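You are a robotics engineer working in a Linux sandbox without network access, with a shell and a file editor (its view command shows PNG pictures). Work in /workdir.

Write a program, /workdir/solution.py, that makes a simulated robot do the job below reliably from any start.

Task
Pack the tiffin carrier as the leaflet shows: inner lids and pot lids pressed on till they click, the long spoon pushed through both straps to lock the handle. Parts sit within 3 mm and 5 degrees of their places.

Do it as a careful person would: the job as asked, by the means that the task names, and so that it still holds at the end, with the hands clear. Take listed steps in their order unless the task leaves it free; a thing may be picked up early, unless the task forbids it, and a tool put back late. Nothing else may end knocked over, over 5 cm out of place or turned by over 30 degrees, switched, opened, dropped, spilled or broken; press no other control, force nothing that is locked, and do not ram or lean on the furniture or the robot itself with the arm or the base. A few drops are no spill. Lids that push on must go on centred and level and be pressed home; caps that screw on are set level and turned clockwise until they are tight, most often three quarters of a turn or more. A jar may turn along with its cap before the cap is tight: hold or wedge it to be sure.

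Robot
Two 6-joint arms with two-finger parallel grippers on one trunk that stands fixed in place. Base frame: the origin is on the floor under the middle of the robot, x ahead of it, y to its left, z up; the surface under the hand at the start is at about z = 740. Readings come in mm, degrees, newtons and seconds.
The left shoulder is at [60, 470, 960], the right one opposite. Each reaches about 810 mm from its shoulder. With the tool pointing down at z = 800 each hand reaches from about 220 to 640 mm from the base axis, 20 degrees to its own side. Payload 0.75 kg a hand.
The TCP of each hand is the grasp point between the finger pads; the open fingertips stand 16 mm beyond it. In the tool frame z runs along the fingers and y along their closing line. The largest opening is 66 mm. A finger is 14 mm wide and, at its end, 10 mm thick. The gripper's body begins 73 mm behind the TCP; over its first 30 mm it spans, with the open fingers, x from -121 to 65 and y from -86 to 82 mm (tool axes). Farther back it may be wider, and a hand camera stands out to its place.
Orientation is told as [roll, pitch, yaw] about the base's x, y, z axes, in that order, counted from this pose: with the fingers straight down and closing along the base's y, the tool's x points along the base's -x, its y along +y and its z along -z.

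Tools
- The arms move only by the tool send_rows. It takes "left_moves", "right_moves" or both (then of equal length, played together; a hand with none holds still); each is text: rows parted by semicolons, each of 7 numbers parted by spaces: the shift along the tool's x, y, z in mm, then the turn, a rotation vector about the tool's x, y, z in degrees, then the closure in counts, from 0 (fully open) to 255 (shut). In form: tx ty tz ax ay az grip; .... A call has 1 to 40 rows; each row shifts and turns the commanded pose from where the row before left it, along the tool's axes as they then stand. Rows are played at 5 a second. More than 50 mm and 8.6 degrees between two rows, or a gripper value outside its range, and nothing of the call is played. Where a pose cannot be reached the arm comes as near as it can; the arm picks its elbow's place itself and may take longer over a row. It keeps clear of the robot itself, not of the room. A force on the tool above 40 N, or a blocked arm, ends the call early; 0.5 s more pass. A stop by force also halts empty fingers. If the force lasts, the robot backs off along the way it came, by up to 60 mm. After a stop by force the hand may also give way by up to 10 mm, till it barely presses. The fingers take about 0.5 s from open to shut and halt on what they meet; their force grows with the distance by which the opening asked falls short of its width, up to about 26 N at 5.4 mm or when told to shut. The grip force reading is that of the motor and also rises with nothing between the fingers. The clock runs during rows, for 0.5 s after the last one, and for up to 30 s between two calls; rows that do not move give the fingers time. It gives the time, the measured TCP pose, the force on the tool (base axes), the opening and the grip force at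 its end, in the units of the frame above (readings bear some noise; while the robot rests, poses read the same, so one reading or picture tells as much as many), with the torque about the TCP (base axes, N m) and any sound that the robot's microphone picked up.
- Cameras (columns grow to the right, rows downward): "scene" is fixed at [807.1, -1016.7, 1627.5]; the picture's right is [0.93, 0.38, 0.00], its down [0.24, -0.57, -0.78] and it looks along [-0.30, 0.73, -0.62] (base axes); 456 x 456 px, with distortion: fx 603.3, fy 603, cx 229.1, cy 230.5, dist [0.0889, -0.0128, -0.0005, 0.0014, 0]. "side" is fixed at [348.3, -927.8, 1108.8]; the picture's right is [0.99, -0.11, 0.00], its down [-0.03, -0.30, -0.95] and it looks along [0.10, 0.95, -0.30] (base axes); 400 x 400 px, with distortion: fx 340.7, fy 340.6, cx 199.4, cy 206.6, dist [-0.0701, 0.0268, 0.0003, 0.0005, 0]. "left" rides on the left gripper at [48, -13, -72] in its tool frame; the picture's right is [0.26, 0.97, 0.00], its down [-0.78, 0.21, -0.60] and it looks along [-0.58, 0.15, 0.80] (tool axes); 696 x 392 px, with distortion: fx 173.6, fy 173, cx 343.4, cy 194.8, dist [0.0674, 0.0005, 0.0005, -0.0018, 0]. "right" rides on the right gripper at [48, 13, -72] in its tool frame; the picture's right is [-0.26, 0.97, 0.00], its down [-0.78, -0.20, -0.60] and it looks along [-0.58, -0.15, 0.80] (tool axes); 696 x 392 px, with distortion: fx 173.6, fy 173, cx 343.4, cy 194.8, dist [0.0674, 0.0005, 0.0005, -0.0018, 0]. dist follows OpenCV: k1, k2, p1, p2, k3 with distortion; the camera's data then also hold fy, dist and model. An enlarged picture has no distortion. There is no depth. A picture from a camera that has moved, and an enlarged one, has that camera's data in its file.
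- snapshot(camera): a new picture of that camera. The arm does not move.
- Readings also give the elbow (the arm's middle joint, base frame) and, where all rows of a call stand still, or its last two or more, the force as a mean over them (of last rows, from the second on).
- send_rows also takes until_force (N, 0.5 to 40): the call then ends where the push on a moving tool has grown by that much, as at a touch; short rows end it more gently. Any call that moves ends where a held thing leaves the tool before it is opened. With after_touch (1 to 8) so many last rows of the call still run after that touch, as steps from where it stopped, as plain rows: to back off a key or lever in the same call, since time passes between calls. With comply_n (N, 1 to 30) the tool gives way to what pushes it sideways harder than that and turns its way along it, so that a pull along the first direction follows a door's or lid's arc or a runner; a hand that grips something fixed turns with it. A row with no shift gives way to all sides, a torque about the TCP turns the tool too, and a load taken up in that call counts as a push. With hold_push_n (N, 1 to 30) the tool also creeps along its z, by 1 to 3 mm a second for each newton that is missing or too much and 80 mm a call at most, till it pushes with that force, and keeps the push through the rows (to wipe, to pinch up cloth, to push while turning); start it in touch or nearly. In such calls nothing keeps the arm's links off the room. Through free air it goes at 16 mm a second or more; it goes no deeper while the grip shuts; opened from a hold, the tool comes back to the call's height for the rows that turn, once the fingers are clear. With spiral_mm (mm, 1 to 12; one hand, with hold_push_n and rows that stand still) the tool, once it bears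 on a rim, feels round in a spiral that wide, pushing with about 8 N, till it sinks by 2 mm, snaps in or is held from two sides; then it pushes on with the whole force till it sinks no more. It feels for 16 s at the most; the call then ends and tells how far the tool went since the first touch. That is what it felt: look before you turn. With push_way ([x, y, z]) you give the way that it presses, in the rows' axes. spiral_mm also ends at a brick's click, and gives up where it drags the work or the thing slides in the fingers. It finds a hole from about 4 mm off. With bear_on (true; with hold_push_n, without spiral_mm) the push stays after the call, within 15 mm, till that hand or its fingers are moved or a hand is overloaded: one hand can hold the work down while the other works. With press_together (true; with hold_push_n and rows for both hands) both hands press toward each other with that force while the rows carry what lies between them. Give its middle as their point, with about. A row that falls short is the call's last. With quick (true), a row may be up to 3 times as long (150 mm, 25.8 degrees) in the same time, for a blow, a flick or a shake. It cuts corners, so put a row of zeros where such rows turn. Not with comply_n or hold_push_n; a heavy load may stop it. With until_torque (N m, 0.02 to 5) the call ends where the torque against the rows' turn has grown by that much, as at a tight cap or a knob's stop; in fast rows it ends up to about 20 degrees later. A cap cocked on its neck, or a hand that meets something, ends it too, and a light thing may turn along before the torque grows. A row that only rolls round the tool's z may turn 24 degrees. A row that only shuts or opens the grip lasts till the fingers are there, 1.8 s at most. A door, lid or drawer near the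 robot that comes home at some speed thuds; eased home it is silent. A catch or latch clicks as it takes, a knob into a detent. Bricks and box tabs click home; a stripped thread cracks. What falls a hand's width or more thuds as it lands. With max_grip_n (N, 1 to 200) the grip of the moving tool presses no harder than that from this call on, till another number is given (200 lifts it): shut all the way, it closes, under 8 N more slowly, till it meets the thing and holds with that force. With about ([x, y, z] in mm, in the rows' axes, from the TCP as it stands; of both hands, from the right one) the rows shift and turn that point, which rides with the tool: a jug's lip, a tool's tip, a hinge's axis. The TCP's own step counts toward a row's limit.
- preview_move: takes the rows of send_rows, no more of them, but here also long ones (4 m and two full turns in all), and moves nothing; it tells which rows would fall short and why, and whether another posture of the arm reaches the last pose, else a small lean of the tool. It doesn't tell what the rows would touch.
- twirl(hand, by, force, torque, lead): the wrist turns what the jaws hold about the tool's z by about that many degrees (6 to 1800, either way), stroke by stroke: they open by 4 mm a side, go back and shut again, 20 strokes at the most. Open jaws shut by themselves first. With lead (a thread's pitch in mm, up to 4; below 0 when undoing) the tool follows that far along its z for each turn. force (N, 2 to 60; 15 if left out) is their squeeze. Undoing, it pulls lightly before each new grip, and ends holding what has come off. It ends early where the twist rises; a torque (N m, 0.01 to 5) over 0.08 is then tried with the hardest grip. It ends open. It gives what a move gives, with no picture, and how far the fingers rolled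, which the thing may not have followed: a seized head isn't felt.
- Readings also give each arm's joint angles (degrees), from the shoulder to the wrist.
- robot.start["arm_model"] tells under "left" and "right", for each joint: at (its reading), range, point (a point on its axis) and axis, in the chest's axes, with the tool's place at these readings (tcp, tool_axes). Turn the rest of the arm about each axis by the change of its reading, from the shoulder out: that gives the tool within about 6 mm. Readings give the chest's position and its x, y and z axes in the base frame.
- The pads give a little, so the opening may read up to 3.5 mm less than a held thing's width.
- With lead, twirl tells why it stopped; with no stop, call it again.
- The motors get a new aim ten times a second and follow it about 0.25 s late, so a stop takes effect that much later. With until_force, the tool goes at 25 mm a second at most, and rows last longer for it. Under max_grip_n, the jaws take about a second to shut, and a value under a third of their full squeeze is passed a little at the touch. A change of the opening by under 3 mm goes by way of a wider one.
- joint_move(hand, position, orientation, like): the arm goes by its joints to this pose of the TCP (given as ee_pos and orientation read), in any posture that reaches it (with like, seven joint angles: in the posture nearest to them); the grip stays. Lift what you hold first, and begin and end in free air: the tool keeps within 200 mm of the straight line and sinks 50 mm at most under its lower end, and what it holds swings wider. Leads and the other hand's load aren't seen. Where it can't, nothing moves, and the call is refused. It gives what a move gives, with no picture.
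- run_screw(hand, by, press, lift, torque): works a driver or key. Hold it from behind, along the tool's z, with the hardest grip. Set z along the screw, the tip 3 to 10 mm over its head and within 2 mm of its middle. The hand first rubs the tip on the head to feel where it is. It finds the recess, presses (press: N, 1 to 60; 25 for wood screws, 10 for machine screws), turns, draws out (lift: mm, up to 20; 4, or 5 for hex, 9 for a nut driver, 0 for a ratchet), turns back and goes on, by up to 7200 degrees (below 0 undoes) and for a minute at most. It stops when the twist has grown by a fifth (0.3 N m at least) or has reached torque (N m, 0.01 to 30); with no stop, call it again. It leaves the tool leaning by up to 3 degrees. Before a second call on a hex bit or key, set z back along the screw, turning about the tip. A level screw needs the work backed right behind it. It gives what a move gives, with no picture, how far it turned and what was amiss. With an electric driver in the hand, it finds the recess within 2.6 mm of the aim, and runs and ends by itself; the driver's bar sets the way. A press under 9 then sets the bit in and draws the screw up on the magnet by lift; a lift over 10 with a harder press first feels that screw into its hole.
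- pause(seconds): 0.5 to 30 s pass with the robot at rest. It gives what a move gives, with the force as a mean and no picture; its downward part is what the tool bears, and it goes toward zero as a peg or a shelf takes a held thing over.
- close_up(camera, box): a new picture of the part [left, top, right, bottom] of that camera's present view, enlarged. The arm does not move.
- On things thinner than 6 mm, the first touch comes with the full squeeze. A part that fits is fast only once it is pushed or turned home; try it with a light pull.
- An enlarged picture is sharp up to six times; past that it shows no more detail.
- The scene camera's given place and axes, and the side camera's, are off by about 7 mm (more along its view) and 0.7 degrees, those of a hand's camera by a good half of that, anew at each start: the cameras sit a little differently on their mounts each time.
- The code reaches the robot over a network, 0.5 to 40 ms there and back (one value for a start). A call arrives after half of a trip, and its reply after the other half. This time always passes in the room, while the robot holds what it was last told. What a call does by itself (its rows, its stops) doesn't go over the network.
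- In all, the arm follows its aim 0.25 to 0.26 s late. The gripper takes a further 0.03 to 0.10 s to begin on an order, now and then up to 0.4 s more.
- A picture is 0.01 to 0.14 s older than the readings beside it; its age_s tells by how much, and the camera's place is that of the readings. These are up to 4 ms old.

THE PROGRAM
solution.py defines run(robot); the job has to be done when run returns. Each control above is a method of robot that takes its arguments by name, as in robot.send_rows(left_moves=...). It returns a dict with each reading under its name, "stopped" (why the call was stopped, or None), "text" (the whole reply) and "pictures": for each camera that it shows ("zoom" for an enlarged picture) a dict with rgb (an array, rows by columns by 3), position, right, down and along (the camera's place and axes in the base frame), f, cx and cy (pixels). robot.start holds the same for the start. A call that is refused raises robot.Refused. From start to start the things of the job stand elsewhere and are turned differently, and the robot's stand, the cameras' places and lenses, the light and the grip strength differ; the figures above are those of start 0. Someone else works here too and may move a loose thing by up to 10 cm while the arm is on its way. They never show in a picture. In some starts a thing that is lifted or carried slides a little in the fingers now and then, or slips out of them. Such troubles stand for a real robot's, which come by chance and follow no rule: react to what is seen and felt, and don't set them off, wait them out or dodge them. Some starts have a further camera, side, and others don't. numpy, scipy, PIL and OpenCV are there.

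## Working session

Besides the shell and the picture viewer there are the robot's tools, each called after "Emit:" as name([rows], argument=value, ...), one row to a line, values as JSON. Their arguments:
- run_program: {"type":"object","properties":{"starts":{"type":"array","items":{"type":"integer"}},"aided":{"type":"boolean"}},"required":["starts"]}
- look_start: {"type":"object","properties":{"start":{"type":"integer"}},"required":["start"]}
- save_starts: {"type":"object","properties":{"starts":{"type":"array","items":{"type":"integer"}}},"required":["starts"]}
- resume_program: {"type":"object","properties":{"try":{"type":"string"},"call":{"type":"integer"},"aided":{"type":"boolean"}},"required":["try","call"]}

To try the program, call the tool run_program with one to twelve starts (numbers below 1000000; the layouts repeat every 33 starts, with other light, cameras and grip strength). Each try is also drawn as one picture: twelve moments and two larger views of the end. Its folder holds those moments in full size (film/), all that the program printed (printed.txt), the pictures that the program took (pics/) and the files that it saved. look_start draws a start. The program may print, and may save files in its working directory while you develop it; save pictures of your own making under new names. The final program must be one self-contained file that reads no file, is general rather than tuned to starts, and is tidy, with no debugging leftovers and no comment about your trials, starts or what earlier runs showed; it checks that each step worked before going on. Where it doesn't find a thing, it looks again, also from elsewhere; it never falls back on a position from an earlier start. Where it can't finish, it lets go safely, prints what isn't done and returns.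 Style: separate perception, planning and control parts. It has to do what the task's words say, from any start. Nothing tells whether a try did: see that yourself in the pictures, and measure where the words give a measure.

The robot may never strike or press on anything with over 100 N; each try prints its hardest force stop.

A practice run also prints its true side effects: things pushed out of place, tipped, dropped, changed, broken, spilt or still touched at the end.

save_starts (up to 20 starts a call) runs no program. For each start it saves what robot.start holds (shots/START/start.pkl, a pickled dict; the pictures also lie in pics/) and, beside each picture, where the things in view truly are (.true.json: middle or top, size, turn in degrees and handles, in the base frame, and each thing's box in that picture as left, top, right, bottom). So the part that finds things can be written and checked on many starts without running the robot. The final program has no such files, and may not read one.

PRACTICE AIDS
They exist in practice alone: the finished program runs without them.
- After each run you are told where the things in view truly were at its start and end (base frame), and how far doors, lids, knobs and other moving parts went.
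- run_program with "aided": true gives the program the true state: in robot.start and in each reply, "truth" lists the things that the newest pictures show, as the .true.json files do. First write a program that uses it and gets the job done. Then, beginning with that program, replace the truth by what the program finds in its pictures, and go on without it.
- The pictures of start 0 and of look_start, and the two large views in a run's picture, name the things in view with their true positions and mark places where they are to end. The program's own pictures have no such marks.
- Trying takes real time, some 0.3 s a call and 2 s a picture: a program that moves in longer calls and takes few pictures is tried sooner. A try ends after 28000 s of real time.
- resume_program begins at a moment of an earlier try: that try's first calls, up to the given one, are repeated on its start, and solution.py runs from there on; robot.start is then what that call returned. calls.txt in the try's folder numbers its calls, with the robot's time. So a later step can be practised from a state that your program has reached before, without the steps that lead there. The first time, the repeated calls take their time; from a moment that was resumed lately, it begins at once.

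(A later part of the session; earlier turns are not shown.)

```bash
cd /workdir; cat src/d_finding.py; cat dev/logger.py
```

```text
# ======================================================================================
# Perception: finding the board and the things on it
# ======================================================================================

class Chart:
    """Views laid onto a level plane and merged, on a grid of x (rows) and y (columns)."""
    CELL = 2.0

    def __init__(self, views, low=(170, -640), high=(810, 640)):
        self.views, self.low = views, np.array(low, float)
        self.size = ((np.array(high) - low) / self.CELL).astype(int)
        self.grid = self.low + self.CELL * np.stack(np.indices(self.size), -1)

    def merge(self, z, measure):
        """The mean over the views of a measure of their colours, and how well each cell is seen."""
        total, weights = 0, 0
        plane = np.dstack([self.grid, np.full(self.size, z)]).astype(np.float32)
        for view in self.views:
            camera = view.camera()
            points = cv2.transform(plane, inv(camera)[:3])
            pixels = view.pixels(points).astype(np.float32)
            free = cv2.erode(cv2.remap(view.free(), pixels, None, cv2.INTER_NEAREST) * (points[..., 2] > 15), np.ones((5, 5)))
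            weight = free * (np.float32(camera[2, 3] - z) / np.sqrt(np.einsum("ijk,ijk->ij", points, points)))**3
            total, weights = total + weight * measure(view.colours(pixels)), weights + weight
        return total / (weights + 0.05), weights

    def edges(self, z):
        """Edges as complex numbers whose angle is twice that of their normal."""
        def doubled(lab):
            gx, gy = (cv2.Scharr(lab, cv2.CV_32F, *d) / 16 for d in ((0, 1), (1, 0)))
            square = ((gx + 1j * gy)**2).sum(2)
            return square / (np.abs(square) + 40)
        merged = self.merge(z, doubled)[0]
        return sum(k * cv2.GaussianBlur(part, (0, 0), 0.7) for k, part in ((1, merged.real), (1j, merged.imag)))

    def correlator(self, field):
        """A function that sums the field over weighted offsets, from every cell."""
        padded = [fft.next_fast_len(n + 110) for n in self.size]
        spectrum = fft.fft2(field.astype(np.complex64), padded)

        def correlate(offsets, weights):
            kernel = np.zeros(padded, np.complex64)
            np.add.at(kernel, tuple((offsets / self.CELL).round().astype(int).T), weights)
            return fft.ifft2(spectrum * fft.fft2(kernel).conj()).real[:self.size[0], :self.size[1]]
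        return correlate


def guess_board(views):
    """The pose of the board's top, roughly: the oblong that is blue inside and not around."""
    chart = Chart(views)
    blue, _ = chart.merge(BOARD_TOP, lambda lab: np.tanh(-(lab[..., 2] + 4) / 4))
    correlate, offsets = chart.correlator(blue), box(np.arange(-450, 451, 4), np.arange(-195, 196, 4), [0])[:, :2]
    beyond = (np.abs(offsets) - BOARD_HALF).max(1)
    best = []
    for yaw in rad(np.arange(-110, -69, 2.5)):
        score = correlate(offsets @ turn("z", -yaw)[:2, :2], np.select([beyond < -40, beyond < 0], [0.3, 1], -1))
        best.append((score.max(), yaw, chart.grid.reshape(-1, 2)[score.argmax()]))
    _, yaw, middle = max(best, key=lambda found: found[0])
    return shift(*middle, BOARD_TOP) @ turn("z", yaw)


def single(shape, start, spread, parent=None):
    return Target([(shape, np.eye(4))], start, spread, shape.height * UP / 2, parent)


def calibrate(views):
    """Fits the arms' models to the fingers and the board; returns the board."""
    models = list({view.model.side: view.model for view in views}.values())
    fit(views, [Fingers()], unknowns=models, widths=(25, 12, 5, 2.5), search=False)
    board = single(SHAPES["board"], guess_board(views), [30, 30, 0, 0, 0, 2])
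    fit(views, [board, Fingers()], unknowns=[board, *models], widths=(35, 20, 10, 5, 2.5, 1.5), search=False)
    return board


def best_views(views, target, count):
    """The views that show most of a target, most finely."""
    def worth(view):
        points = target.edges(view, [])[:, :3]
        steepness = -unit(points) @ view.camera()[2, :3]
        return (view.f / norm(points, axis=1) * steepness**2).sum()
    return sorted(views, key=worth)[::-1][:count]


def beyond_board(board, place):
    """How far a place lies beyond the board's nearest edge, and the way outwards."""
    local = apply(inv(board), [place[0], place[1], BOARD_TOP])[:2]
    beyond = np.abs(local) - BOARD_HALF
    k = beyond.argmax()
    return beyond[k], board[:3, k] * np.sign(local[k])


def resting_poses(shape, board, place, yaw, level):
    """How a thing whose outline at that level is at a place may lie: on the board, its edge or the table."""
    beyond, out = beyond_board(board, place)
    flat = shift(*place, BOARD_TOP) @ turn("z", yaw)
    foot = shape.cloud[shape.cloud[:, 2] <= 4]
    reach = (foot @ flat[:3, :3].T @ out).max()
    poses = [flat] * int(beyond < 8) + [shift(z=TABLE_TOP - BOARD_TOP) @ flat] * int(beyond > reach - 8)
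    if -6 < beyond < reach + 8:
        tilt = np.arctan2(BOARD_TOP - TABLE_TOP, reach + max(beyond - 0.3 * level, 0))
        tilted = at(twist(np.r_[0, 0, 0, tilt * np.cross([0, 0, 1], out)]) @ flat, flat[:3, 3])
        poses.append(shift(*-level * np.sin(tilt) * out) @ shift(z=reach * np.sin(tilt) + TABLE_TOP - BOARD_TOP) @ tilted)
    return poses


def surface(views, target, points, others=()):
    """The median colour (Lab) of some points of a target, and how grainy it is there."""
    samples = []
    for view in views:
        seen = apply(target.in_camera(view), points)
        bodies = [body for other in others for body in other.bodies(view)]
        pixels = view.pixels(seen[view.shows(seen, bodies)])[None]
        if pixels.shape[1] > len(points) / 2:
            beside = [view.colours(pixels + step)[0, :, 0] for step in ([2, 0], [-2, 0], [0, 2], [0, -2])]
            colours = view.colours(pixels)[0]
            samples.append(np.median(np.c_[colours, np.abs(colours[:, 0] - np.mean(beside, 0))], axis=0))
    return np.median(samples, axis=0) if samples else np.zeros(4)


@dataclass
class Sought:
    """How many of a kind there are, the level of their outline, and where their colour is taken."""
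    count: int
    level: float
    spots: list
    fits: callable = lambda *colours: True


SOUGHT = {
    "tier": Sought(4, 53, [rings((8, 38), (16, 38), (24, 38))]),
    "carrier lid": Sought(1, 5, [rings((7, LID_HEIGHT)), rings((38, 10))], lambda knob, dome: knob[0] < 0.7 * dome[0]),
    "inner lid": Sought(2, 1, [rings((4, 17)), rings((25, 2), (40, 2))],
                        lambda knob, disc: knob[0] > 0.7 * disc[0] > 35 and norm(disc[1:3]) < 25),
    "frame": Sought(1, 2, []),
    "pot lid": Sought(2, 5, [rings((14, 6))], lambda disc: disc[1] < -12),
    "pot": Sought(2, 24, [rings((5, 17), (10, 17))], lambda filling: filling[2] > 8 and filling[1] > -12),
    "rest": Sought(1, 4, [box(span(-40, 40), [-12, 12], [4])], lambda wood: wood[1] > 3),
    "spoon": Sought(1, 0, [rings((6, -3)) + [SPOON_BOWL, 0, 0]], lambda bowl: bowl[0] > 40),
    "handle": Sought(1, 2, [box(span(-25, 25), [0], [HANDLE_GRIP]), box([-55, 55], span(-12, 12), [3])],
                     lambda grip, plate: grip[0] < min(50, 0.8 * plate[0])),
}
SPOON_LIFTS = SPOON_ON_REST[2, 3], SPOON_DEPTH - 2


@dataclass
class Sighting:
    pose: np.ndarray
    agreement: float
    colours: list


class Finder:
    """Looks for things in a set of views."""

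    def __init__(self, views, board, low=(200, -600), high=(790, 600)):
        self.views, self.board, self.chart = views, board, Chart(views, low, high)
        self.on_edges = lru_cache(maxsize=None)(lambda z: self.chart.correlator(self.chart.edges(z)))

    def outline_peaks(self, shape, level, z, taken, count):
        """The places and yaws at which a shape's outline best lies on the chart's edges."""
        rows = silhouette(shape.edges, shift(z=-1e4))
        rows = rows[np.abs(rows[:, 2] + 1e4 - level) < 7]
        points, normals = rows[:, :2], unit(rows[:, 4:2:-1] * [1, -1])
        round_one = np.ptp(norm(points, axis=1)) < 3
        yaws = [0.0] if round_one else np.arange(0, 2 * np.pi / shape.turns, 5 / shape.radius)
        scores = np.array([self.on_edges(z)(points @ R.T, (normals @ R.T @ [1, 1j])**2 / len(points))
                           for R in turn("z", yaws)[:, :2, :2]])
        score, peaks = scores.max(0), []
        for thing in taken:
            score[norm(self.chart.grid - thing.place[:2], axis=2) < 0.8 * thing.shape.cloud[:, 1].max()] = 0
        for _ in range(count):
            cell = np.unravel_index(score.argmax(), score.shape)
            peaks.append((score[cell], self.chart.grid[cell], yaws[scores[(slice(None), *cell)].argmax()]))
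            score[norm(self.chart.grid - self.chart.grid[cell], axis=2) < 20] = 0
        return peaks

    def examine(self, kind, start, leeway, others):
        """Fits a thing near a pose; its sighting finds no agreement unless it has the right colours."""
        target, sought = single(SHAPES[kind], start, leeway), SOUGHT[kind]
        views = best_views(self.views, target, 6)
        fit(views, [target], others)
        colours = [surface(views, target, spot, others) for spot in sought.spots]
        return Sighting(target.pose(), target.agreement * (target.seen > 40 and sought.fits(*colours)), colours)

    def find(self, kind, count, known):
        """Sightings of up to so many things of a kind beside the known ones, the surest first."""
        shape, level = SHAPES[kind], SOUGHT[kind].level
        taken = [thing for thing in known if (kind, thing.kind) != ("spoon", "rest")]
        others = [single(thing.shape, thing.pose, np.zeros(6)) for thing in known]
        peaks, tried, sightings = [], [], []
        for lift in SPOON_LIFTS if kind == "spoon" else (0, -7):
            peaks += [(*peak, max(lift, 0)) for peak in self.outline_peaks(shape, level, BOARD_TOP + level + lift, taken, count + 6)]
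        for score, place, yaw, lift in sorted(peaks, key=lambda peak: -peak[0]):
            if any(norm(place - other) < 10 for other in tried) or beyond_board(self.board, place)[0] > 70:
                continue
            if score < 0.12 or sum(s.agreement > 0.8 for s in sightings) >= count:
                break
            tried.append(place)
            spins = np.arange(6) * np.pi / 6 if kind == "frame" else [0]
            lean = 1 if beyond_board(self.board, place)[0] < -8 else 4
            leeway = shape.leeway(3, lean, lean, 10 if kind == "frame" else 3)
            sightings.append(max((self.examine(kind, shift(z=lift) @ T @ turn("z", spin), leeway, others) for spin in spins
                                  for T in resting_poses(shape, self.board, place, yaw, level)), key=lambda s: s.agreement))
        found = []
        for sighting in sorted(sightings, key=lambda s: -s.agreement):
            if sighting.agreement > 0.55 and all(norm((sighting.pose - s.pose)[:2, 3]) > 1.5 * shape.radius for s in found):
                found.append(sighting)
        return found[:count]


FILLINGS = {
    "tier": [("rasam tier", lambda c: c[1] - 0.3 * c[2]), ("dal tier", lambda c: c[2]),
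             ("rice tier", lambda c: c[3]), ("empty tier", lambda c: 0)],
    "pot": [("cashew pot", lambda c: c[0] - 1.5 * c[1] + 3 * c[3]), ("spice pot", lambda c: 0)],
}


def named(kind, sightings, known):
    """Things of the sightings; tiers and pots are told apart by what they hold: red, yellow, grainy or pale."""
    left, things = list(sightings), []
    for name, likeness in FILLINGS.get(kind, ()):
        if all(thing.name != name for thing in known):
            things.append(Thing(name, kind, left.pop(np.argmax([likeness(s.colours[0]) for s in left])).pose))
    return things + [Thing(kind, kind, sighting.pose) for sighting in left]


def follow(views, parts, start, spread, others, pivot):
    """The target of some parts, fitted near a start; if they don't show there, a second try looks farther."""
    def attempt(begin, scale):
        target = Target(parts, begin, scale * np.array(spread, float), pivot)
        fit(views, [target], others)
        return target

    near = attempt(start, 1)
    if near.found or near.seen < 20:
        return near
    far = attempt(attempt(start, 2.5).pose(), 1)
    better = far.agreement > 0.7 and far.seen * far.agreement > 1.25 * near.seen * near.agreement
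    return far if far.found and better else near


def gone_along(befores, afters, points, way):
    """How far some points have gone along a way between two sets of pictures from cameras at rest."""
    distances = np.arange(0, 15, 0.5)
    points, unlike = (points[:, None] + box(*[[-1, 1]] * 3)).reshape(-1, 3), np.zeros(len(distances))
    for pair in zip(befores, afters):
        shown = points[np.all([view.shows(apply(inv(view.camera()), points)) for view in pair], axis=0)]
        if len(shown):
            then, now = (view.colours(view.pixels(apply(inv(view.camera()), shown + np.outer(d, way)[:, None])))[..., 0]
                         for view, d in zip(pair, ([0], distances)))
            unlike += np.minimum(np.abs(now - then), 20).sum(1)
    return distances[unlike.argmin()]


class Table:
    """What is known of the board and the things. The carrier is the frame with all that is packed."""

    def __init__(self, board):
        self.board, self.things = board, []

    @property
    def frame(self):
        return called(self.things, "frame")

    def blockers(self, *apart):
        return [single(thing.shape, thing.pose, np.zeros(6)) for thing in self.things if thing not in apart]

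    def take_stock(self, views, step):
        """Finds the carrier and all that is loose anew; the thing of the step at hand may be either.

        Returns the kinds of which some were not found.
        """
        finder, missing = Finder(views, self.board), []
        fast = any(thing.closed for thing in self.things if thing.name == step.closes)
        self.things = [thing for thing in self.things if thing.packed and (fast or thing.name != step.name)]
        if self.things:
            loose = self.find_on_carrier(finder, step)
            if not self.see_carrier(views, *loose).found:
                self.things = [thing for thing in self.things if thing not in loose]
                missing += [] if self.search_carrier(finder) else ["frame"]
                self.find_on_carrier(finder, step)
        for kind, sought in SOUGHT.items():
            count = sought.count - sum(thing.kind == kind for thing in self.things)
            sightings = finder.find(kind, count, self.things) if count else []
            if len(sightings) < count:
                missing.append(kind)
            if len(sightings) == count or kind not in FILLINGS:
                self.things += named(kind, sightings, self.things)
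        if "frame" not in missing and not self.frame.packed:
            flip = self.frame.pose[:3, 0] @ (SHOULDER["right"] - self.frame.place) < 0
            self.frame.pose, self.frame.packed = upright(self.frame.pose) @ turn("z", np.pi * flip), True
< truncated lines 294-306 >
...t.agreement > 0.6 else []
        self.things += found
        return found

    def refine(self, views):
        """Fits the arms' models again, together with all the things."""
        models = list({view.model.side: view.model for view in views}.values())
        targets = [single(thing.shape, thing.pose, [2, 2, 0.5, 0.5, 0.5, 1]) for thing in self.things]
        board = single(SHAPES["board"], self.board, [3, 3, 0, 0, 0, 0.5])
        fit(views, [*targets, board, Fingers()], unknowns=[*targets, board, *models], widths=(2.5, 1.5), search=False)
        self.board = board.pose()
        for thing, target in zip(self.things, targets):
            thing.pose = target.pose()

    def move_carrier(self, T):
        change = T @ inv(self.frame.pose)
        for thing in self.things:
            if thing.packed:
                thing.pose = change @ thing.pose

    def carrier_parts(self, *apart):
        return [(thing.shape, inv(self.frame.pose) @ thing.pose) for thing in self.things if thing.packed and thing not in apart]

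    def carrier_top(self):
        return UP * max(thing.place[2] - self.frame.place[2] + thing.shape.height * (thing is not self.frame)
                        for thing in self.things if thing.packed)

    def around_carrier(self, *apart):
        return self.blockers(*(thing for thing in self.things if thing.packed and thing not in apart))

    def see_carrier(self, views, *apart):
        """Brings the carrier's pose up to date, as this hand sees it, without the help of the things `apart`."""
        top = self.carrier_top()
        start = at(upright(self.frame.pose), [*apply(self.frame.pose, top)[:2], BOARD_TOP])
        target = follow(views, self.carrier_parts(*apart), start, [3, 3, 2, 0.3, 0.3, 1], self.around_carrier(*apart), top)
        if target.found:
            self.move_carrier(target.pose())
        return target

    def search_carrier(self, finder):
        """Looks for the carrier all over the board, by its topmost rim."""
        parts = self.carrier_parts()
        shape, part = max((p for p in parts if p[0] in (SHAPES["frame"], SHAPES["tier"])), key=lambda p: p[1][2, 3])
        level = SOUGHT["tier" if shape is SHAPES["tier"] else "frame"].level
        for _, place, _ in finder.outline_peaks(shape, level, BOARD_TOP + part[2, 3] + level, [], 4):
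            targets = [Target(parts, shift(*place, BOARD_TOP) @ turn("z", yaw_of(self.frame.pose) + swing), [3, 3, 1, 0.3, 0.3, 6])
                       for swing in rad([0, 15, -15, 30, -30])]
            views = best_views(finder.views, targets[0], 5)
            for target in targets:
                fit(views, [target])
            best = max(targets, key=lambda target: target.agreement)
            if best.found:
                self.move_carrier(best.pose())
                return True
        return False

    def see(self, views, thing, spread, pivot=None, watches=()):
        """Brings a thing's pose up to date, given how far off it may be; returns its target.

        With watches, the thing is at the carrier, and that is fitted along with it.
        """
        views, pivot = [*views, *watches], thing.shape.height * UP / 2 if pivot is None else pivot
        target = follow(views, [(thing.shape, np.eye(4))], thing.pose, spread, self.blockers(thing), pivot)
        if target.found and watches:
            self.fit_parts(views, thing, [target, *(watch.model for watch in watches)], search=False)
        if target.found:
            thing.pose = target.pose()
        return target

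    def locate(self, watch):
        """The true pose of a far camera that has the whole table in view."""
        parts = [(SHAPES["board"], self.board), *((thing.shape, thing.pose) for thing in self.things)]
        fit([watch], [Target(parts, np.eye(4), np.zeros(6))], unknowns=[watch.model])
        return watch.camera()

    def fit_parts(self, views, apart, along=(), search=True):
        """Fits the frame and the stray of each packed thing from it, `along` with other targets and cameras' models."""
        frame = Target([(self.frame.shape, np.eye(4))], self.frame.pose, [1.5, 1.5, 1, 0.2, 0.2, 1.5], self.carrier_top())
        parts = {thing: single(thing.shape, inv(frame.start) @ thing.pose, thing.shape.leeway(1, 0, thing.kind == "handle", 1), frame)
                 for thing in self.things if thing.packed and thing not in (self.frame, apart)}
        unknowns = [frame, *parts.values(), *along]
        targets = [unknown for unknown in unknowns if isinstance(unknown, Target)]
        fit(views, targets, self.blockers(self.frame, *parts, *[apart] * bool(along)), unknowns, (2.5, 1.5), search)
        for thing, target in {self.frame: frame, **parts}.items():
            thing.pose = target.pose()

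    def lines_up(self, watch, apart):
        """Fits a far camera to the carrier, and the carrier's parts to its picture; tells whether the carrier showed in its place."""
        carrier = Target(self.carrier_parts(apart), self.frame.pose, np.zeros(6))
        expected = apply(carrier.in_camera(watch), self.carrier_top())
        fit([watch], [carrier], self.around_carrier(apart), [watch.model], (3, 1.5))
        off = norm(np.cross(apply(carrier.in_camera(watch), self.carrier_top()), unit(expected)))
        if carrier.seen > 150 and carrier.agreement > 0.5 and off < 11:
            self.fit_parts([watch], apart)
            return True
        return False

    def gone(self, view, near, reach):
        """The loose things near a place that are well in a view but do not show."""
        gone = []
        for thing in self.things:
            if not thing.packed and norm((thing.place - near)[:2]) < reach + thing.shape.radius:
                target = single(thing.shape, thing.pose, [2.5, 2.5, 1.5, 1, 1, 1])
                fit([view], [target], self.blockers(thing))
                if target.seen > 0.6 * len(silhouette(thing.shape.edges, target.in_camera(view))) and target.agreement < 0.35:
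                    gone.append(thing)
        return gone


# ---------------- development log ----------------
import pickle,time,traceback
np.set_printoptions(linewidth=220,suppress=True,precision=1)
LOG=open('log.txt','w'); EV=[]; G={'truth':{},'n':0,'pics':0}
def say(*a):
    print('[%d %.0f]'%(G['n'],G['job'].link.readings['t']),*a,file=LOG,flush=True)
def f1(v): return '('+' '.join('%.1f'%x for x in np.ravel(v))+')'
def tru(thing,near=None):
    c=[t for t in G.get('now') or [] if NAME.get(t['name'],t['name']) in (thing.name,thing.kind)]
    if not c: return None
    ref=thing.place if near is None else near
    t=min(c,key=lambda t:norm(np.array(t['centre'])-ref)); p=np.array(t['centre'],float)
    if thing.kind=='frame': p[2]=750
    elif thing.kind!='spoon': p[2]-=thing.shape.height/2
    return p,t
def mid(thing,T=None):
    T=thing.pose if T is None else T
    if thing.kind=='frame': return T[:3,3]
    return T[:3,3] if thing.kind=='spoon' else apply(T,[0,0,thing.shape.height/2])-[0,0,thing.shape.height/2]
def wrapm(cls,name,before=None,after=None):
    old=getattr(cls,name)
    def new(self,*a,**k):
        if before: before(self,*a,**k)
        r=old(self,*a,**k)
        if after:
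            try: after(self,r,*a,**k)
            except Exception: say('logger',traceback.format_exc()[-300:])
        return r
    setattr(cls,name,new)
class Spy:
    def __init__(s,robot): s.robot=robot; s.start=robot.start; s.Refused=robot.Refused
    def send_rows(s,**k): return s.robot.send_rows(**k)
    def close_up(s,camera,box):
        r=s.robot.close_up(camera=camera,box=box); G['n']+=1; G['pics']+=1; p=r['pictures']['zoom']; p['index']=G['pics']
        G['now']=(G.get('now') or [])*G.get('fresh',0)+(r.get('truth') or []); G['fresh']=1
        EV.append(('pic',G['n'],dict({k:v for k,v in p.items() if k!='rgb'},cam=camera,truth=r.get('truth'))))
        return r
def _play(self,r,side,rows):
    G['n']+=1; G['fresh']=0
    if r or self.readings.get('heard'): say('   !!',r,self.readings.get('heard'))
wrapm(Link,'play',after=_play)
def _vinit(self,r,picture,*a,**k): self.index=picture['index']
wrapm(View,'read',after=_vinit)
NM={id(v):k for k,v in SHAPES.items()}
def vrec(v): return dict(index=v.index,camera=v.camera()) if isinstance(v,Watch) else dict(index=v.index,opening=v.opening,error=v.model.error.copy(),told=v.model.told_mount)
def state(t): return [(x.name,x.kind,x.pose.copy(),x.packed,x.closed) for x in t.things]
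def tag(t): return '%s%d/%d'%('' if t.found else 'FAIL',t.seen,100*t.agreement)
_follow=follow
def follow(views,parts,start,spread,others,pivot):
    t=_follow(views,parts,start,spread,others,pivot); T=t.pose() if t.found else None
    EV.append(('follow',G['n'],dict(views=[vrec(v) for v in views],parts=[(NM[id(s)],p) for s,p in parts],start=start,spread=spread,pivot=pivot,out=T,others=[([(NM[id(s)],p) for s,p in o.parts],o.pose()) for o in others],step=G['job'].steps[0].name)))
    G.setdefault('fits',[]).append(tag(t)); return t
def _watch(j,r,view,thing): G['watches']=[vrec(w) for w in r]
wrapm(Job,'watch',after=_watch)
def _sight0(j,views,thing,all_round=False): G.pop('watches',None); G['pend']=dict(views=[vrec(v) for v in views],before=state(j.table),board=j.table.board,thing=j.table.things.index(thing),step=j.step.name)
def _sight(j,r,views,thing,all_round=False):
    if 'watches' in G and len(views)==2: G['pend']['views']+=G['watches']
    else: G.pop('pend')
wrapm(Job,'sight_carrier',before=_sight0,after=_sight)
def _see(t,r,views,thing,spread,pivot=None,watches=()):
    e=G.pop('pend',None)
    if e: e.update(spread=spread,pivot=pivot,after=state(t)); EV.append(('round',G['n'],e)); G['fits'].append('='+tag(r)); G['seen']=thing.pose.copy()
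wrapm(Table,'see',after=_see)
_gone=gone_along
def gone_along(*a):
    r=_gone(*a); say('     carrier went',r); return r
wrapm(Table,'lines_up',after=lambda t,r,w,*a: G.setdefault('fits',[]).append('W%s%.0f'%('' if r else 'FAIL',norm(apply(twist(w.model.error),apply(inv(w.camera()),t.frame.place))-apply(inv(w.camera()),t.frame.place)))))
wrapm(Table,'take_stock',before=lambda t,views,step: EV.append(('stock',G['n'],dict(views=[vrec(v) for v in views],before=state(t),board=t.board,step=step.name))))
def _route(r,out):
    if out is None: EV.append(('noway',G['n'],dict(things=state(G['job'].table),board=r.room.board,side=r.side,ends=r.poses(r.ends),opening=r.opening,load=r.load and (NM[id(r.load[0])],r.load[1]),held=G['job'].hold and G['job'].table.things.index(G['job'].hold.thing)))); say('   no way',f1(r.end_rooms))
    elif r.load: say('     route',len(out),'high',int((np.array([(T@r.load[1])[2,3] for T in out])>820).sum()))
wrapm(Router,'route',after=_route)
def fits(): return ' '.join(G.pop('fits',[])[-7:])
def _survey(j,r):
    say('survey missing',r,'board',f1(j.table.board[:2,3]),*[h[0]+f1(deg(a.model.error[:6]))+f1(a.model.error[9:12]) for h,a in j.arms.items()])
    say('   ',' '.join('%s%s%s'%(t.name,f1(t.place),'^%d'%deg(lean_of(t.pose)) if lean_of(t.pose)>.04 else '') for t in j.table.things))
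wrapm(Job,'survey',after=_survey)
def _pick0(j,thing,plan): say('== pick',thing.name,plan.side,'rating %.0f'%plan.rating,'tilt %.0f'%deg(lean_of(plan.pick@DOWN)),'heading %.0f>%.0f'%(deg(yaw_of(plan.pick@DOWN)),deg(yaw_of(plan.place@DOWN))),'again'*thing.packed); G['was']=thing.pose.copy()
def _hinit(h,r,arm,thing,grasp):
    s=replace(thing.shape,samples=360).symmetries()@grasp.pose; e=min((untwist(inv(T)@inv(h.inside)) for T in s),key=lambda e:norm(e[3:]))
    say('   grasp: seen-survey',f1(thing.place-G['was'][:3,3]),'tool err',f1(e[:3]),'width',arm.width,fits()); G['in0']=h.inside
wrapm(Job,'approach',before=_pick0); wrapm(Hold,'__init__',after=_hinit)
def inhand(h):
    d=untwist(inv(G['in0'])@h.inside); G['in0']=h.inside; t=tru(h.thing,h.pose[:3,3])
    return 'hand'+f1(d[:3])+f1(deg(d[3:]))+' lean %.1f'%deg(lean_of(h.pose))+('/%s'%t[1].get('tilt') if t else '')
wrapm(Job,'lift',after=lambda j,r: say('   lifted',*((inhand(j.hold),'w',j.hold.arm.width) if r else ('SET BACK',)),fits()))
def _align(j,r,place,all_round=False,play=1):
    step=j.step; h=j.hold; fr=j.table.frame; rel=mid(h.thing,h.pose)-j.seat[:3,3]; ref=j.vessel if j.vessel and not j.vessel.closed else fr; a,b=tru(h.thing,h.pose[:3,3]),tru(ref); s=''
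    if a and b:
        true=a[0]-np.r_[b[0][:2],750+step.seat[2,3]]-(0 if ref is not fr else upright(fr.pose)[:3,:3]@(inv(fr.pose)@j.seat)[:3,3]*[1,1,0]); s='ERR'+f1(rel-true)
    say('   align'+'*'*all_round,f1(rel),s,inhand(h),'fr',f1(fr.place),'%.1f %.1f'%(deg(lean_of(fr.pose)),deg(yaw_of(fr.pose))),fits())
wrapm(Job,'align',after=_align)
def _bear(a,r,goal,force=0): say('     bear %.0f'%force,f1(a.pose[:3,3]-goal[:3,3]),'F',f1(a.link.readings[a.side+'_force']))
wrapm(Arm,'bear',after=_bear)
def _glide(a,r,goal,way,d): say('     glide',f1(a.pose[:3,3]-goal[:3,3]-way*d[-1]))
wrapm(Arm,'glide',after=_glide)
def _send0(a,commands): G['cmd']=(a,commands[-1],commands[0])
def _send(a,r,commands):
    d=separation(forward(a.side,a.command),forward(a.side,a.joints))[0]
    if d>G.get('lagmax',18): G['lagmax']=d; say('     lag %.0f'%d,f1(deg(a.joints)),f1(deg(a.command-a.joints)))
wrapm(Arm,'send',before=_send0,after=_send)
def _inspect(j,r,t,arm):
    a,b=tru(t),tru(j.table.frame); fr=j.table.frame.pose; s=''; step=j.step; off=inv(fr@step.seat)@G['seen'] 
    if a and b: s='TRUE'+f1(upright(fr)[:3,:3].T@(a[0]-b[0])-step.seat[:3,3])+' tilt %s frame %s %s'%(a[1].get('tilt'),f1(b[0][:2]),b[1]['yaw'])
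    say('   inspect',r,'stack',' '.join('%.0f,%.0f'%tuple(upright(fr)[:2,:2].T@(tru(x)[0]-b[0])[:2]) for x in j.table.things if x.packed and x.kind=='tier' and b and tru(x)),'|',f1(off[:3,3]),'%.1f'%deg(lean_of(off)),s,fits())
wrapm(Job,'sits',after=_inspect)
wrapm(Job,'put_down',before=lambda j,spot,plan: say('   put down at',f1(spot[:3,3])))
def _minit(m,r,text):
    say('   MISHAP',text,fits(),*(('q',f1(deg(G['cmd'][0].joints)),'first',f1(deg(G['cmd'][2])),'last',f1(deg(G['cmd'][1])),'F',f1(G['job'].link.readings[G['cmd'][0].side+'_force'])) if 'stopped' in text else ())); G['mis']=G.get('mis',0)+1
    if G['mis']>7: raise Abort()
Mishap.__init__=lambda self,text:(Exception.__init__(self,text),_minit(self,None,text))[0]
wrapm(Job,'__init__',after=lambda j,r,robot: G.update(job=j))
class Abort(BaseException): pass
def traced(name):
    old=getattr(Job,name)
    def new(self,*a):
        try: return old(self,*a)
        except Mishap: raise
        except Exception:
            say('   BUG',traceback.format_exc()[-900:]); G['mis']=G.get('mis',0)+2
            if G['mis']>7: raise Abort()
            raise
    setattr(Job,name,new)
for _n in('attempt','survey','let_go'): traced(_n)
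_run=run
def run(robot):
    try: _run(Spy(robot))
    except Abort: print('aborted')
    except Exception: print(traceback.format_exc()[-700:])
    finally: pickle.dump(EV,open('events.pkl','wb')); say('end cpu %.0f'%time.process_time())
```

```bash
cd /workdir; sed -n 290,310p src/d_finding.py; cut -c1-230 runs/026_start11/log.txt | awk '/== pick spoon/{f=1} f' | grep -v glide | head -70
```

```text
                self.things += named(kind, sightings, self.things)
        if "frame" not in missing and not self.frame.packed:
            flip = self.frame.pose[:3, 0] @ (SHOULDER["right"] - self.frame.place) < 0
            self.frame.pose, self.frame.packed = upright(self.frame.pose) @ turn("z", np.pi * flip), True
        return missing

    def find_on_carrier(self, finder, step):
        """Looks for a step's thing on or about its seat; returns it in a list if it is there."""
        if called(self.things, step.name):
            return []
        seat = self.frame.pose @ step.seat
        starts = [seat, *(shift(z=4) @ seat @ twist([0, 0, 0, *rad(5) * way]) for way in ring(1, 0, 4))]
        if step.kind == "handle":
            starts = [seat, shift(z=STRAP_TOP - step.seat[2, 3]) @ seat]
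        best = max((finder.examine(step.kind, start, SHAPES[step.kind].leeway(4, 3, 3, 3), self.blockers()) for start in starts),
                   key=lambda sighting: sighting.agreement)
        found = [Thing(step.name, step.kind, best.pose, packed=True)] if best.agreement > 0.6 else []
        self.things += found
        return found

    def refine(self, views):
[623 994] == pick spoon right rating 26 tilt 39 heading 87>89 
[636 1012]    grasp: seen-survey (-0.6 0.3 3.9) tool err (0.1 -0.2 0.2) width 27.6 136/91 270/92
[639 1014]    lifted hand(-0.0 0.0 0.0)(0.0 -0.0 -0.0) lean 12.0/14 w 28.3 FAIL88/46
[639 1014]      route 41 high 19
[644 1020]    align* (-5.2 -172.1 8.6) ERR(-2.4 0.9 16.6) hand(0.0 -0.0 0.0)(-0.0 0.0 0.0) lean 1.2/9 fr (414.9 67.9 752.5) 0.6 -90.4 W3 W6 501/68 FAIL464/45 =FAIL464/45
[650 1025]    align* (-2.0 -155.6 -0.1) ERR(-2.2 1.4 16.9) hand(0.0 -0.0 -0.0)(0.0 0.0 -0.0) lean 0.6/10 fr (415.1 67.8 752.5) 0.6 -90.5 W1 W4 FAIL480/59 FAIL445/48 =FAIL445/48
[660 1031]      carrier went 0.0
[665 1032]      carrier went 0.0
[669 1034]      carrier went 2.0
[675 1036]    align* (-2.0 -155.2 1.3) ERR(0.3 1.8 17.3) hand(-0.0 -0.0 0.0)(-0.0 0.0 -0.0) lean 0.7/10 fr (415.6 68.7 752.4) 0.6 -89.1 W3 W6 FAIL532/55 FAIL404/33 =FAIL404/33
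[685 1043]      carrier went 0.0
[690 1044]      carrier went 0.0
[694 1046]      carrier went 1.0
[700 1048]    align* (-2.3 -155.0 3.5) ERR(1.6 3.0 18.5) hand(0.0 -0.0 -0.0)(-0.0 -0.0 -0.0) lean 0.6/11 fr (416.0 69.0 752.5) 0.7 -87.9 W5 W7 FAIL567/52 FAIL390/38 =FAIL390/38
[710 1055]      carrier went 0.0
[715 1057]      carrier went 0.0
[719 1058]      carrier went 1.0
[725 1061]    align* (-1.9 -154.3 3.0) ERR(2.2 2.8 19.0) hand(-0.0 0.0 0.0)(0.0 0.0 -0.0) lean 0.7/11 fr (416.4 69.2 752.4) 0.8 -87.2 W6 W7 FAIL637/57 FAIL429/32 =FAIL429/32
[735 1067]      carrier went 0.0
[740 1069]      carrier went 0.0
[744 1070]      carrier went 0.0
[750 1075]    MISHAP the carrier is not where it was WFAIL11 WFAIL6 FAIL575/19
[751 1080]    put down at (310.4 77.9 769.4)
[751 1080]      route 32 high 28
[757 1090]      bear 4 (-0.8 -3.3 -4.5) F (0.2 -0.1 5.6)
[796 1155] survey missing [] board (459.2 69.8) l(0.3 -0.4 0.3 -1.5 -1.4 0.2)(-3.0 2.1 -0.4) r(-1.3 -0.1 -0.0 3.1 2.5 3.6)(2.2 4.0 -0.7)
[796 1155]     rasam tier(420.0 168.3 854.4) dal tier(420.2 168.5 805.2) rice tier(421.5 166.5 756.4) empty tier(420.5 169.0 903.4) carrier lid(420.7 170.0 952.4) dal tier's inner lid(420.5 168.9 836.4) rasam tier's inner lid(420.
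[796 1155] == pick spoon right rating 22 tilt 41 heading 95>91 
[807 1188]    grasp: seen-survey (-0.3 -1.0 4.7) tool err (-0.3 0.8 1.4) width 27.5 FAIL98/35 =FAIL98/35 FAIL2765/16 134/93 268/94
[810 1191]    lifted hand(-0.3 -0.8 -0.6)(-1.5 -0.0 -0.9) lean 10.6/10 w 27.5 121/95
[810 1191]      route 39 high 19
[815 1197]    align* (-5.4 -170.2 2.8) ERR(-2.2 -0.2 0.8) hand(-0.7 0.3 -0.4)(-0.0 -0.0 0.2) lean 0.6/2 fr (423.4 164.6 753.4) 0.6 -89.4 W3 W4 630/60 501/63 =488/76
[821 1202]    align* (2.1 -157.6 -0.5) ERR(-1.7 -0.6 1.5) hand(-0.5 0.3 -0.5)(0.0 -0.2 0.0) lean 0.7/1 fr (423.4 164.8 752.8) 0.8 -89.4 W2 W5 FAIL500/59 478/76 =477/80
[831 1209]      carrier went 0.0
[836 1211]      carrier went 0.0
[840 1212]      carrier went 0.0
[846 1217]    align* (1.5 -33.9 -1.3) ERR(-0.4 -1.9 1.7) hand(0.0 0.0 -0.0)(0.0 0.0 -0.0) lean 1.1/0 fr (422.8 166.5 753.0) 0.5 -89.5 W1 W4 487/60 FAIL319/45 =FAIL319/45
[856 1223]      carrier went 0.0
[861 1224]      carrier went 0.0
[865 1226]      carrier went 0.0
[873 1230]    MISHAP the spoon does not show on the carrier W2 W5 667/71 FAIL395/60 =FAIL395/60
[910 1296] survey missing [] board (459.2 69.8) l(0.3 -0.4 0.3 -1.5 -1.4 0.2)(-3.0 2.1 -0.4) r(-1.3 -0.1 -0.0 3.1 2.5 3.6)(2.2 4.0 -0.7)
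[910 1296]     rasam tier(420.8 168.6 854.7) dal tier(420.6 167.5 805.5) rice tier(421.8 164.6 756.7) empty tier(422.4 166.6 903.7) carrier lid(421.4 169.9 952.6) dal tier's inner lid(421.1 168.3 836.7) rasam tier's inner lid(420.
[910 1296]    MISHAP no hand can bring the spoon to its place 3147/64
[946 1361] survey missing [] board (459.2 69.8) l(0.3 -0.4 0.3 -1.5 -1.4 0.2)(-3.0 2.1 -0.4) r(-1.3 -0.1 -0.0 3.1 2.5 3.6)(2.2 4.0 -0.7)
[946 1361]     rasam tier(420.6 168.5 854.5) dal tier(420.4 167.3 805.4) rice tier(421.6 164.3 756.5) empty tier(422.3 166.6 903.5) carrier lid(421.3 170.0 952.5) dal tier's inner lid(420.9 168.2 836.5) rasam tier's inner lid(420.
[946 1361] == pick spoon right rating 20 tilt 43 heading 84>91 again
[954 1375]    inspect False stack -1,0 -0,-1 1,-0 -1,0 | (-2.7 3.2 -0.1) 11.8 TRUE(-3.0 0.8 -3.0) tilt 11 frame (422.0 167.0) -89.0 2995/66 487/66 W2 W5 662/64 314/61 =309/65
[960 1386]    grasp: seen-survey (2.3 1.5 -2.2) tool err (-1.6 0.9 1.2) width 5.9 
[960 1386]    MISHAP the spoon is not in the fingers 
[999 1452] survey missing [] board (459.2 69.8) l(0.3 -0.4 0.3 -1.5 -1.4 0.2)(-3.0 2.1 -0.4) r(-1.3 -0.1 -0.0 3.1 2.5 3.6)(2.2 4.0 -0.7)
[999 1452]     rasam tier(421.3 167.9 854.9) dal tier(420.9 167.3 805.7) rice tier(422.2 164.4 756.9) empty tier(422.0 167.4 903.9) carrier lid(421.4 169.6 952.9) dal tier's inner lid(421.0 168.0 836.9) rasam tier's inner lid(420.
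[999 1452] == pick spoon right rating 20 tilt 40 heading 91>92 again
[1007 1467]    MISHAP the spoon does not show on the carrier 2886/66 484/69 W1 W3 671/67 FAIL235/47 =FAIL235/47
[1117 1700] survey missing ['spoon'] board (459.2 69.8) l(0.3 -0.4 0.3 -1.5 -1.4 0.2)(-3.0 2.1 -0.4) r(-1.3 -0.1 -0.0 3.1 2.5 3.6)(2.2 4.0 -0.7)
[1117 1700]     rasam tier(421.4 168.0 854.4) dal tier(420.7 167.7 805.3) rice tier(422.0 165.1 756.4) empty tier(422.4 166.7 903.4) carrier lid(421.9 169.7 952.4) dal tier's inner lid(421.0 168.5 836.4) rasam tier's inner lid(420
[1117 1700]    MISHAP the spoon was not found 3072/67 7094/66 5755/67
[1189 1867] survey missing [] board (459.2 69.8) l(0.3 -0.4 0.3 -1.5 -1.4 0.2)(-3.0 2.1 -0.4) r(-1.3 -0.1 -0.0 3.1 2.5 3.6)(2.2 4.0 -0.7)
[1189 1867]     rasam tier(421.3 167.9 854.6) dal tier(420.5 167.5 805.5) rice tier(421.8 164.9 756.6) empty tier(422.3 166.6 903.6) carrier lid(421.8 169.6 952.6) dal tier's inner lid(420.8 168.3 836.6) rasam tier's inner lid(420
[1189 1867]    MISHAP no hand can bring the spoon to its place 3120/64 6927/66
[1225 1936] survey missing [] board (459.2 69.8) l(0.3 -0.4 0.3 -1.5 -1.4 0.2)(-3.0 2.1 -0.4) r(-1.3 -0.1 -0.0 3.1 2.5 3.6)(2.2 4.0 -0.7)
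[1225 1936]     rasam tier(421.3 167.7 854.8) dal tier(420.6 167.2 805.6) rice tier(421.9 164.6 756.8) empty tier(422.3 166.4 903.7) carrier lid(421.7 169.5 952.7) dal tier's inner lid(420.8 168.1 836.7) rasam tier's inner lid(420
[1225 1936]    MISHAP no hand can bring the spoon to its place 3051/65
[1225 1936] end cpu 548
```

```bash
cd /workdir; cut -c1-230 runs/026_start31/log.txt | awk '/== pick handle/{f=1} f' | grep -v -E "glide|bear" | head -60; cat /tmp/t1.py
```

```text
[521 738] == pick handle right rating 28 tilt 30 heading -90>101 
[534 764]    grasp: seen-survey (-0.7 -0.2 -0.6) tool err (0.3 -0.6 1.0) width 14.6 254/81 495/80
[537 767]    lifted hand(-0.9 0.3 -0.3)(-0.8 -0.3 -0.5) lean 0.1/1 w 14.6 138/85
[537 767]      route 62 high 45
[541 781]    align (12.3 -63.3 43.1) ERR(-0.7 -0.3 -0.9) hand(0.1 -0.5 -0.2)(-0.3 -0.2 0.5) lean 0.5/0 fr (402.6 -36.2 751.0) 0.1 -77.6 330/82 274/92
[547 787]    align* (-0.9 -0.3 30.7) ERR(-0.9 -0.3 -0.3) hand(-0.1 -0.2 0.4)(-0.1 0.5 0.2) lean 0.6/0 fr (402.2 -35.6 751.3) 0.2 -79.1 W1 W4 418/86 735/63 =734/67
[561 805]    inspect True stack -1,0 -1,0 -1,0 -1,0 | (0.1 0.0 -0.9) 0.1 TRUE(0.2 1.0 0.0) tilt 0 frame (400.0 -36.0) -79.0 W1 W3 400/91 636/70 =633/75
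[561 805]    MISHAP no hand can bring the spoon to its place 
[599 875] survey missing [] board (462.1 -29.2) l(-0.2 0.0 -0.1 1.3 0.6 3.7)(-1.0 2.6 -2.1) r(0.5 0.4 -0.2 -1.4 -1.2 -0.0)(-1.8 1.7 0.2)
[599 875]     rasam tier(402.1 -34.3 854.4) dal tier(402.4 -34.4 805.4) rice tier(402.9 -36.0 756.4) empty tier(402.5 -34.2 903.4) carrier lid(403.3 -34.6 952.4) rasam tier's inner lid(400.9 -35.2 885.4) dal tier's inner lid(402.3
[599 875]    MISHAP no hand can bring the spoon to its place 2711/71
[635 955] survey missing [] board (462.1 -29.2) l(-0.2 0.0 -0.1 1.3 0.6 3.7)(-1.0 2.6 -2.1) r(0.5 0.4 -0.2 -1.4 -1.2 -0.0)(-1.8 1.7 0.2)
[635 955]     rasam tier(402.0 -34.5 854.3) dal tier(402.3 -34.7 805.3) rice tier(402.8 -36.3 756.3) empty tier(402.4 -34.4 903.3) carrier lid(403.2 -34.7 952.3) rasam tier's inner lid(400.9 -35.4 885.3) dal tier's inner lid(402.2
[635 955] == pick spoon right rating 12 tilt 40 heading 84>101 
[647 989]    grasp: seen-survey (-0.6 0.5 2.7) tool err (-0.1 -1.7 1.4) width 27.5 2746/71 134/94 268/93
[650 992]    lifted hand(-0.1 -0.1 0.4)(2.9 0.1 0.5) lean 8.5/10 w 27.5 123/96
[650 992]      route 48 high 18
[655 998]    align* (32.9 -170.3 -3.5) ERR(-0.1 0.1 0.5) hand(0.9 0.4 -0.3)(-0.7 -0.6 0.1) lean 1.4/2 fr (403.2 -37.1 753.3) 0.2 -79.4 W1 W3 477/75 382/68 =386/68
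[661 1004]    align* (30.2 -153.9 0.2) ERR(-0.8 -0.6 0.2) hand(0.7 -0.0 0.0)(-0.4 -0.2 -0.1) lean 0.2/1 fr (403.0 -37.0 753.3) 0.1 -79.4 W2 W1 451/74 398/65 =394/63
[671 1010]      carrier went 0.0
[676 1012]      carrier went 0.0
[680 1014]      carrier went 0.0
[686 1019]    align* (7.3 -32.5 1.0) ERR(0.4 -2.2 2.0) hand(-0.0 -0.0 -0.0)(0.0 -0.0 0.0) lean 0.2/1 fr (403.0 -36.1 752.6) 0.1 -79.3 W2 W9 431/75 219/74 =220/80
[696 1025]      carrier went 0.0
[701 1027]      carrier went 0.0
[705 1028]      carrier went 0.0
[713 1034]    inspect True stack -1,-1 -1,-1 -1,-1 -1,-1 | (-1.2 0.4 -0.9) 12.1 TRUE(-1.6 0.3 -3.0) tilt 11 frame (401.0 -36.0) -79.0 W2 W3 635/77 288/74 =290/72
[714 1040] end cpu 288
exec(open('/workdir/dev/rep.py').read())
r=Run(sys.argv[1]); a,b=int(sys.argv[2]),int(sys.argv[3])
for k,n,e in r.ev:
    if k=='pic' and a<=n<=b:
        print(n,e['cam'],[(t['name'][:8],t['centre'],t.get('tilt')) for t in e['truth'] or [] if any(w in t['name'] for w in sys.argv[4:])])
```

```bash
cd /workdir; export OMP_NUM_THREADS=1; python3 /tmp/t1.py 026_start11 630 752 frame spoon | grep -v "\[\]" | cut -c1-200 | awk 'NR%2==0'; cut -c1-200 runs/026_start11/log.txt | sed -n '/^\[725 /,/^\[751 /p'
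```

```text
639 right [('carrier ', [415.0, 70.0, 875.0], 0), ('long spo', [308.0, 75.0, 788.0], 14), ('spoon re', [312.0, 95.0, 760.0], 0)]
642 right [('carrier ', [415.0, 70.0, 875.0], 0), ('long spo', [412.0, -125.0, 977.0], 9), ('spoon re', [312.0, 95.0, 760.0], 0)]
644 scene [('carrier ', [415.0, 70.0, 875.0], 0), ('long spo', [412.0, -125.0, 978.0], 9), ('spoon re', [312.0, 95.0, 760.0], 0)]
648 right [('carrier ', [415.0, 70.0, 875.0], 0), ('long spo', [415.0, -109.0, 969.0], 10), ('spoon re', [312.0, 95.0, 760.0], 0)]
650 scene [('carrier ', [415.0, 70.0, 875.0], 0), ('long spo', [415.0, -109.0, 969.0], 10), ('spoon re', [312.0, 95.0, 760.0], 0)]
652 left [('carrier ', [415.0, 70.0, 875.0], 0), ('long spo', [416.0, -108.0, 969.0], 10), ('spoon re', [312.0, 95.0, 760.0], 0)]
658 right [('carrier ', [415.0, 70.0, 875.0], 0), ('long spo', [416.0, -96.0, 969.0], 10), ('spoon re', [312.0, 95.0, 760.0], 0)]
660 scene [('carrier ', [415.0, 70.0, 875.0], 0), ('long spo', [416.0, -96.0, 969.0], 10), ('spoon re', [312.0, 95.0, 760.0], 0)]
664 left [('carrier ', [415.0, 70.0, 875.0], 0), ('long spo', [418.0, -92.0, 968.0], 11), ('spoon re', [312.0, 95.0, 760.0], 0)]
667 right [('carrier ', [417.0, 71.0, 875.0], 0), ('long spo', [422.0, -91.0, 967.0], 11), ('spoon re', [312.0, 95.0, 760.0], 0)]
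669 scene [('carrier ', [417.0, 71.0, 875.0], 0), ('long spo', [423.0, -91.0, 967.0], 11), ('spoon re', [312.0, 95.0, 760.0], 0)]
673 right [('carrier ', [418.0, 71.0, 875.0], 0), ('long spo', [416.0, -108.0, 970.0], 10), ('spoon re', [312.0, 95.0, 760.0], 0)]
675 scene [('carrier ', [418.0, 71.0, 875.0], 0), ('long spo', [416.0, -108.0, 970.0], 10), ('spoon re', [312.0, 95.0, 760.0], 0)]
677 left [('carrier ', [418.0, 71.0, 875.0], 0), ('long spo', [416.0, -108.0, 970.0], 10), ('spoon re', [312.0, 95.0, 760.0], 0)]
683 right [('carrier ', [418.0, 71.0, 875.0], 0), ('long spo', [416.0, -95.0, 968.0], 10), ('spoon re', [312.0, 95.0, 760.0], 0)]
685 scene [('carrier ', [418.0, 71.0, 875.0], 0), ('long spo', [416.0, -95.0, 968.0], 10), ('spoon re', [312.0, 95.0, 760.0], 0)]
689 left [('carrier ', [418.0, 71.0, 875.0], 0), ('long spo', [419.0, -91.0, 968.0], 11), ('spoon re', [312.0, 95.0, 760.0], 0)]
692 right [('carrier ', [419.0, 72.0, 875.0], 0), ('long spo', [423.0, -90.0, 967.0], 12), ('spoon re', [312.0, 95.0, 760.0], 0)]
694 scene [('carrier ', [419.0, 72.0, 875.0], 0), ('long spo', [423.0, -90.0, 967.0], 12), ('spoon re', [312.0, 95.0, 760.0], 0)]
698 right [('carrier ', [419.0, 72.0, 875.0], 0), ('long spo', [416.0, -108.0, 971.0], 11), ('spoon re', [312.0, 95.0, 760.0], 0)]
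700 scene [('carrier ', [419.0, 72.0, 875.0], 0), ('long spo', [416.0, -108.0, 971.0], 11), ('spoon re', [312.0, 95.0, 760.0], 0)]
702 left [('carrier ', [419.0, 72.0, 875.0], 0), ('long spo', [417.0, -108.0, 971.0], 11), ('spoon re', [312.0, 95.0, 760.0], 0)]
708 right [('carrier ', [419.0, 72.0, 875.0], 0), ('long spo', [419.0, -96.0, 969.0], 11), ('spoon re', [312.0, 95.0, 760.0], 0)]
710 scene [('carrier ', [419.0, 72.0, 875.0], 0), ('long spo', [418.0, -96.0, 968.0], 11), ('spoon re', [312.0, 95.0, 760.0], 0)]
714 left [('carrier ', [419.0, 72.0, 875.0], 0), ('long spo', [422.0, -90.0, 967.0], 12), ('spoon re', [312.0, 95.0, 760.0], 0)]
717 right [('carrier ', [420.0, 72.0, 875.0], 0), ('long spo', [424.0, -90.0, 967.0], 12), ('spoon re', [312.0, 95.0, 760.0], 0)]
719 scene [('carrier ', [420.0, 72.0, 875.0], 0), ('long spo', [424.0, -90.0, 966.0], 12), ('spoon re', [312.0, 95.0, 760.0], 0)]
723 right [('carrier ', [420.0, 72.0, 875.0], 0), ('long spo', [417.0, -107.0, 970.0], 11), ('spoon re', [312.0, 95.0, 760.0], 0)]
725 scene [('carrier ', [420.0, 72.0, 875.0], 0), ('long spo', [417.0, -107.0, 970.0], 11), ('spoon re', [312.0, 95.0, 760.0], 0)]
727 left [('carrier ', [420.0, 72.0, 875.0], 0), ('long spo', [418.0, -107.0, 970.0], 11), ('spoon re', [312.0, 95.0, 760.0], 0)]
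733 right [('carrier ', [420.0, 72.0, 875.0], 0), ('long spo', [415.0, -95.0, 965.0], 12), ('spoon re', [312.0, 95.0, 760.0], 0)]
735 scene [('carrier ', [420.0, 72.0, 875.0], 0), ('long spo', [415.0, -95.0, 965.0], 12), ('spoon re', [312.0, 95.0, 760.0], 0)]
739 left [('carrier ', [420.0, 72.0, 875.0], 0), ('long spo', [415.0, -88.0, 966.0], 12), ('spoon re', [312.0, 95.0, 760.0], 0)]
742 right [('carrier ', [420.0, 72.0, 875.0], 0), ('long spo', [414.0, -85.0, 965.0], 12), ('spoon re', [312.0, 95.0, 760.0], 0)]
744 scene [('carrier ', [420.0, 72.0, 875.0], 0), ('long spo', [414.0, -85.0, 965.0], 12), ('spoon re', [312.0, 95.0, 760.0], 0)]
748 right [('carrier ', [422.0, 167.0, 875.0], 0), ('long spo', [415.0, 14.0, 963.0], 13), ('spoon re', [312.0, 95.0, 760.0], 0)]
750 scene [('carrier ', [422.0, 167.0, 875.0], 0), ('long spo', [415.0, 14.0, 963.0], 13), ('spoon re', [312.0, 95.0, 760.0], 0)]
[725 1061]    align* (-1.9 -154.3 3.0) ERR(2.2 2.8 19.0) hand(-0.0 0.0 0.0)(0.0 0.0 -0.0) lean 0.7/11 fr (416.4 69.2 752.4) 0.8 -87.2 W6 W7 FAIL637/57 FAIL429/32 =FAIL429/32
[732 1067]      glide (0.3 0.4 -0.1)
[735 1067]      carrier went 0.0
[737 1069]      glide (0.3 -0.1 0.3)
[740 1069]      carrier went 0.0
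[741 1070]      glide (-0.4 -1.2 -0.7)
[744 1070]      carrier went 0.0
[746 1075]      glide (-2.8 1.2 -0.8)
[750 1075]    MISHAP the carrier is not where it was WFAIL11 WFAIL6 FAIL575/19
[751 1080]    put down at (310.4 77.9 769.4)
```

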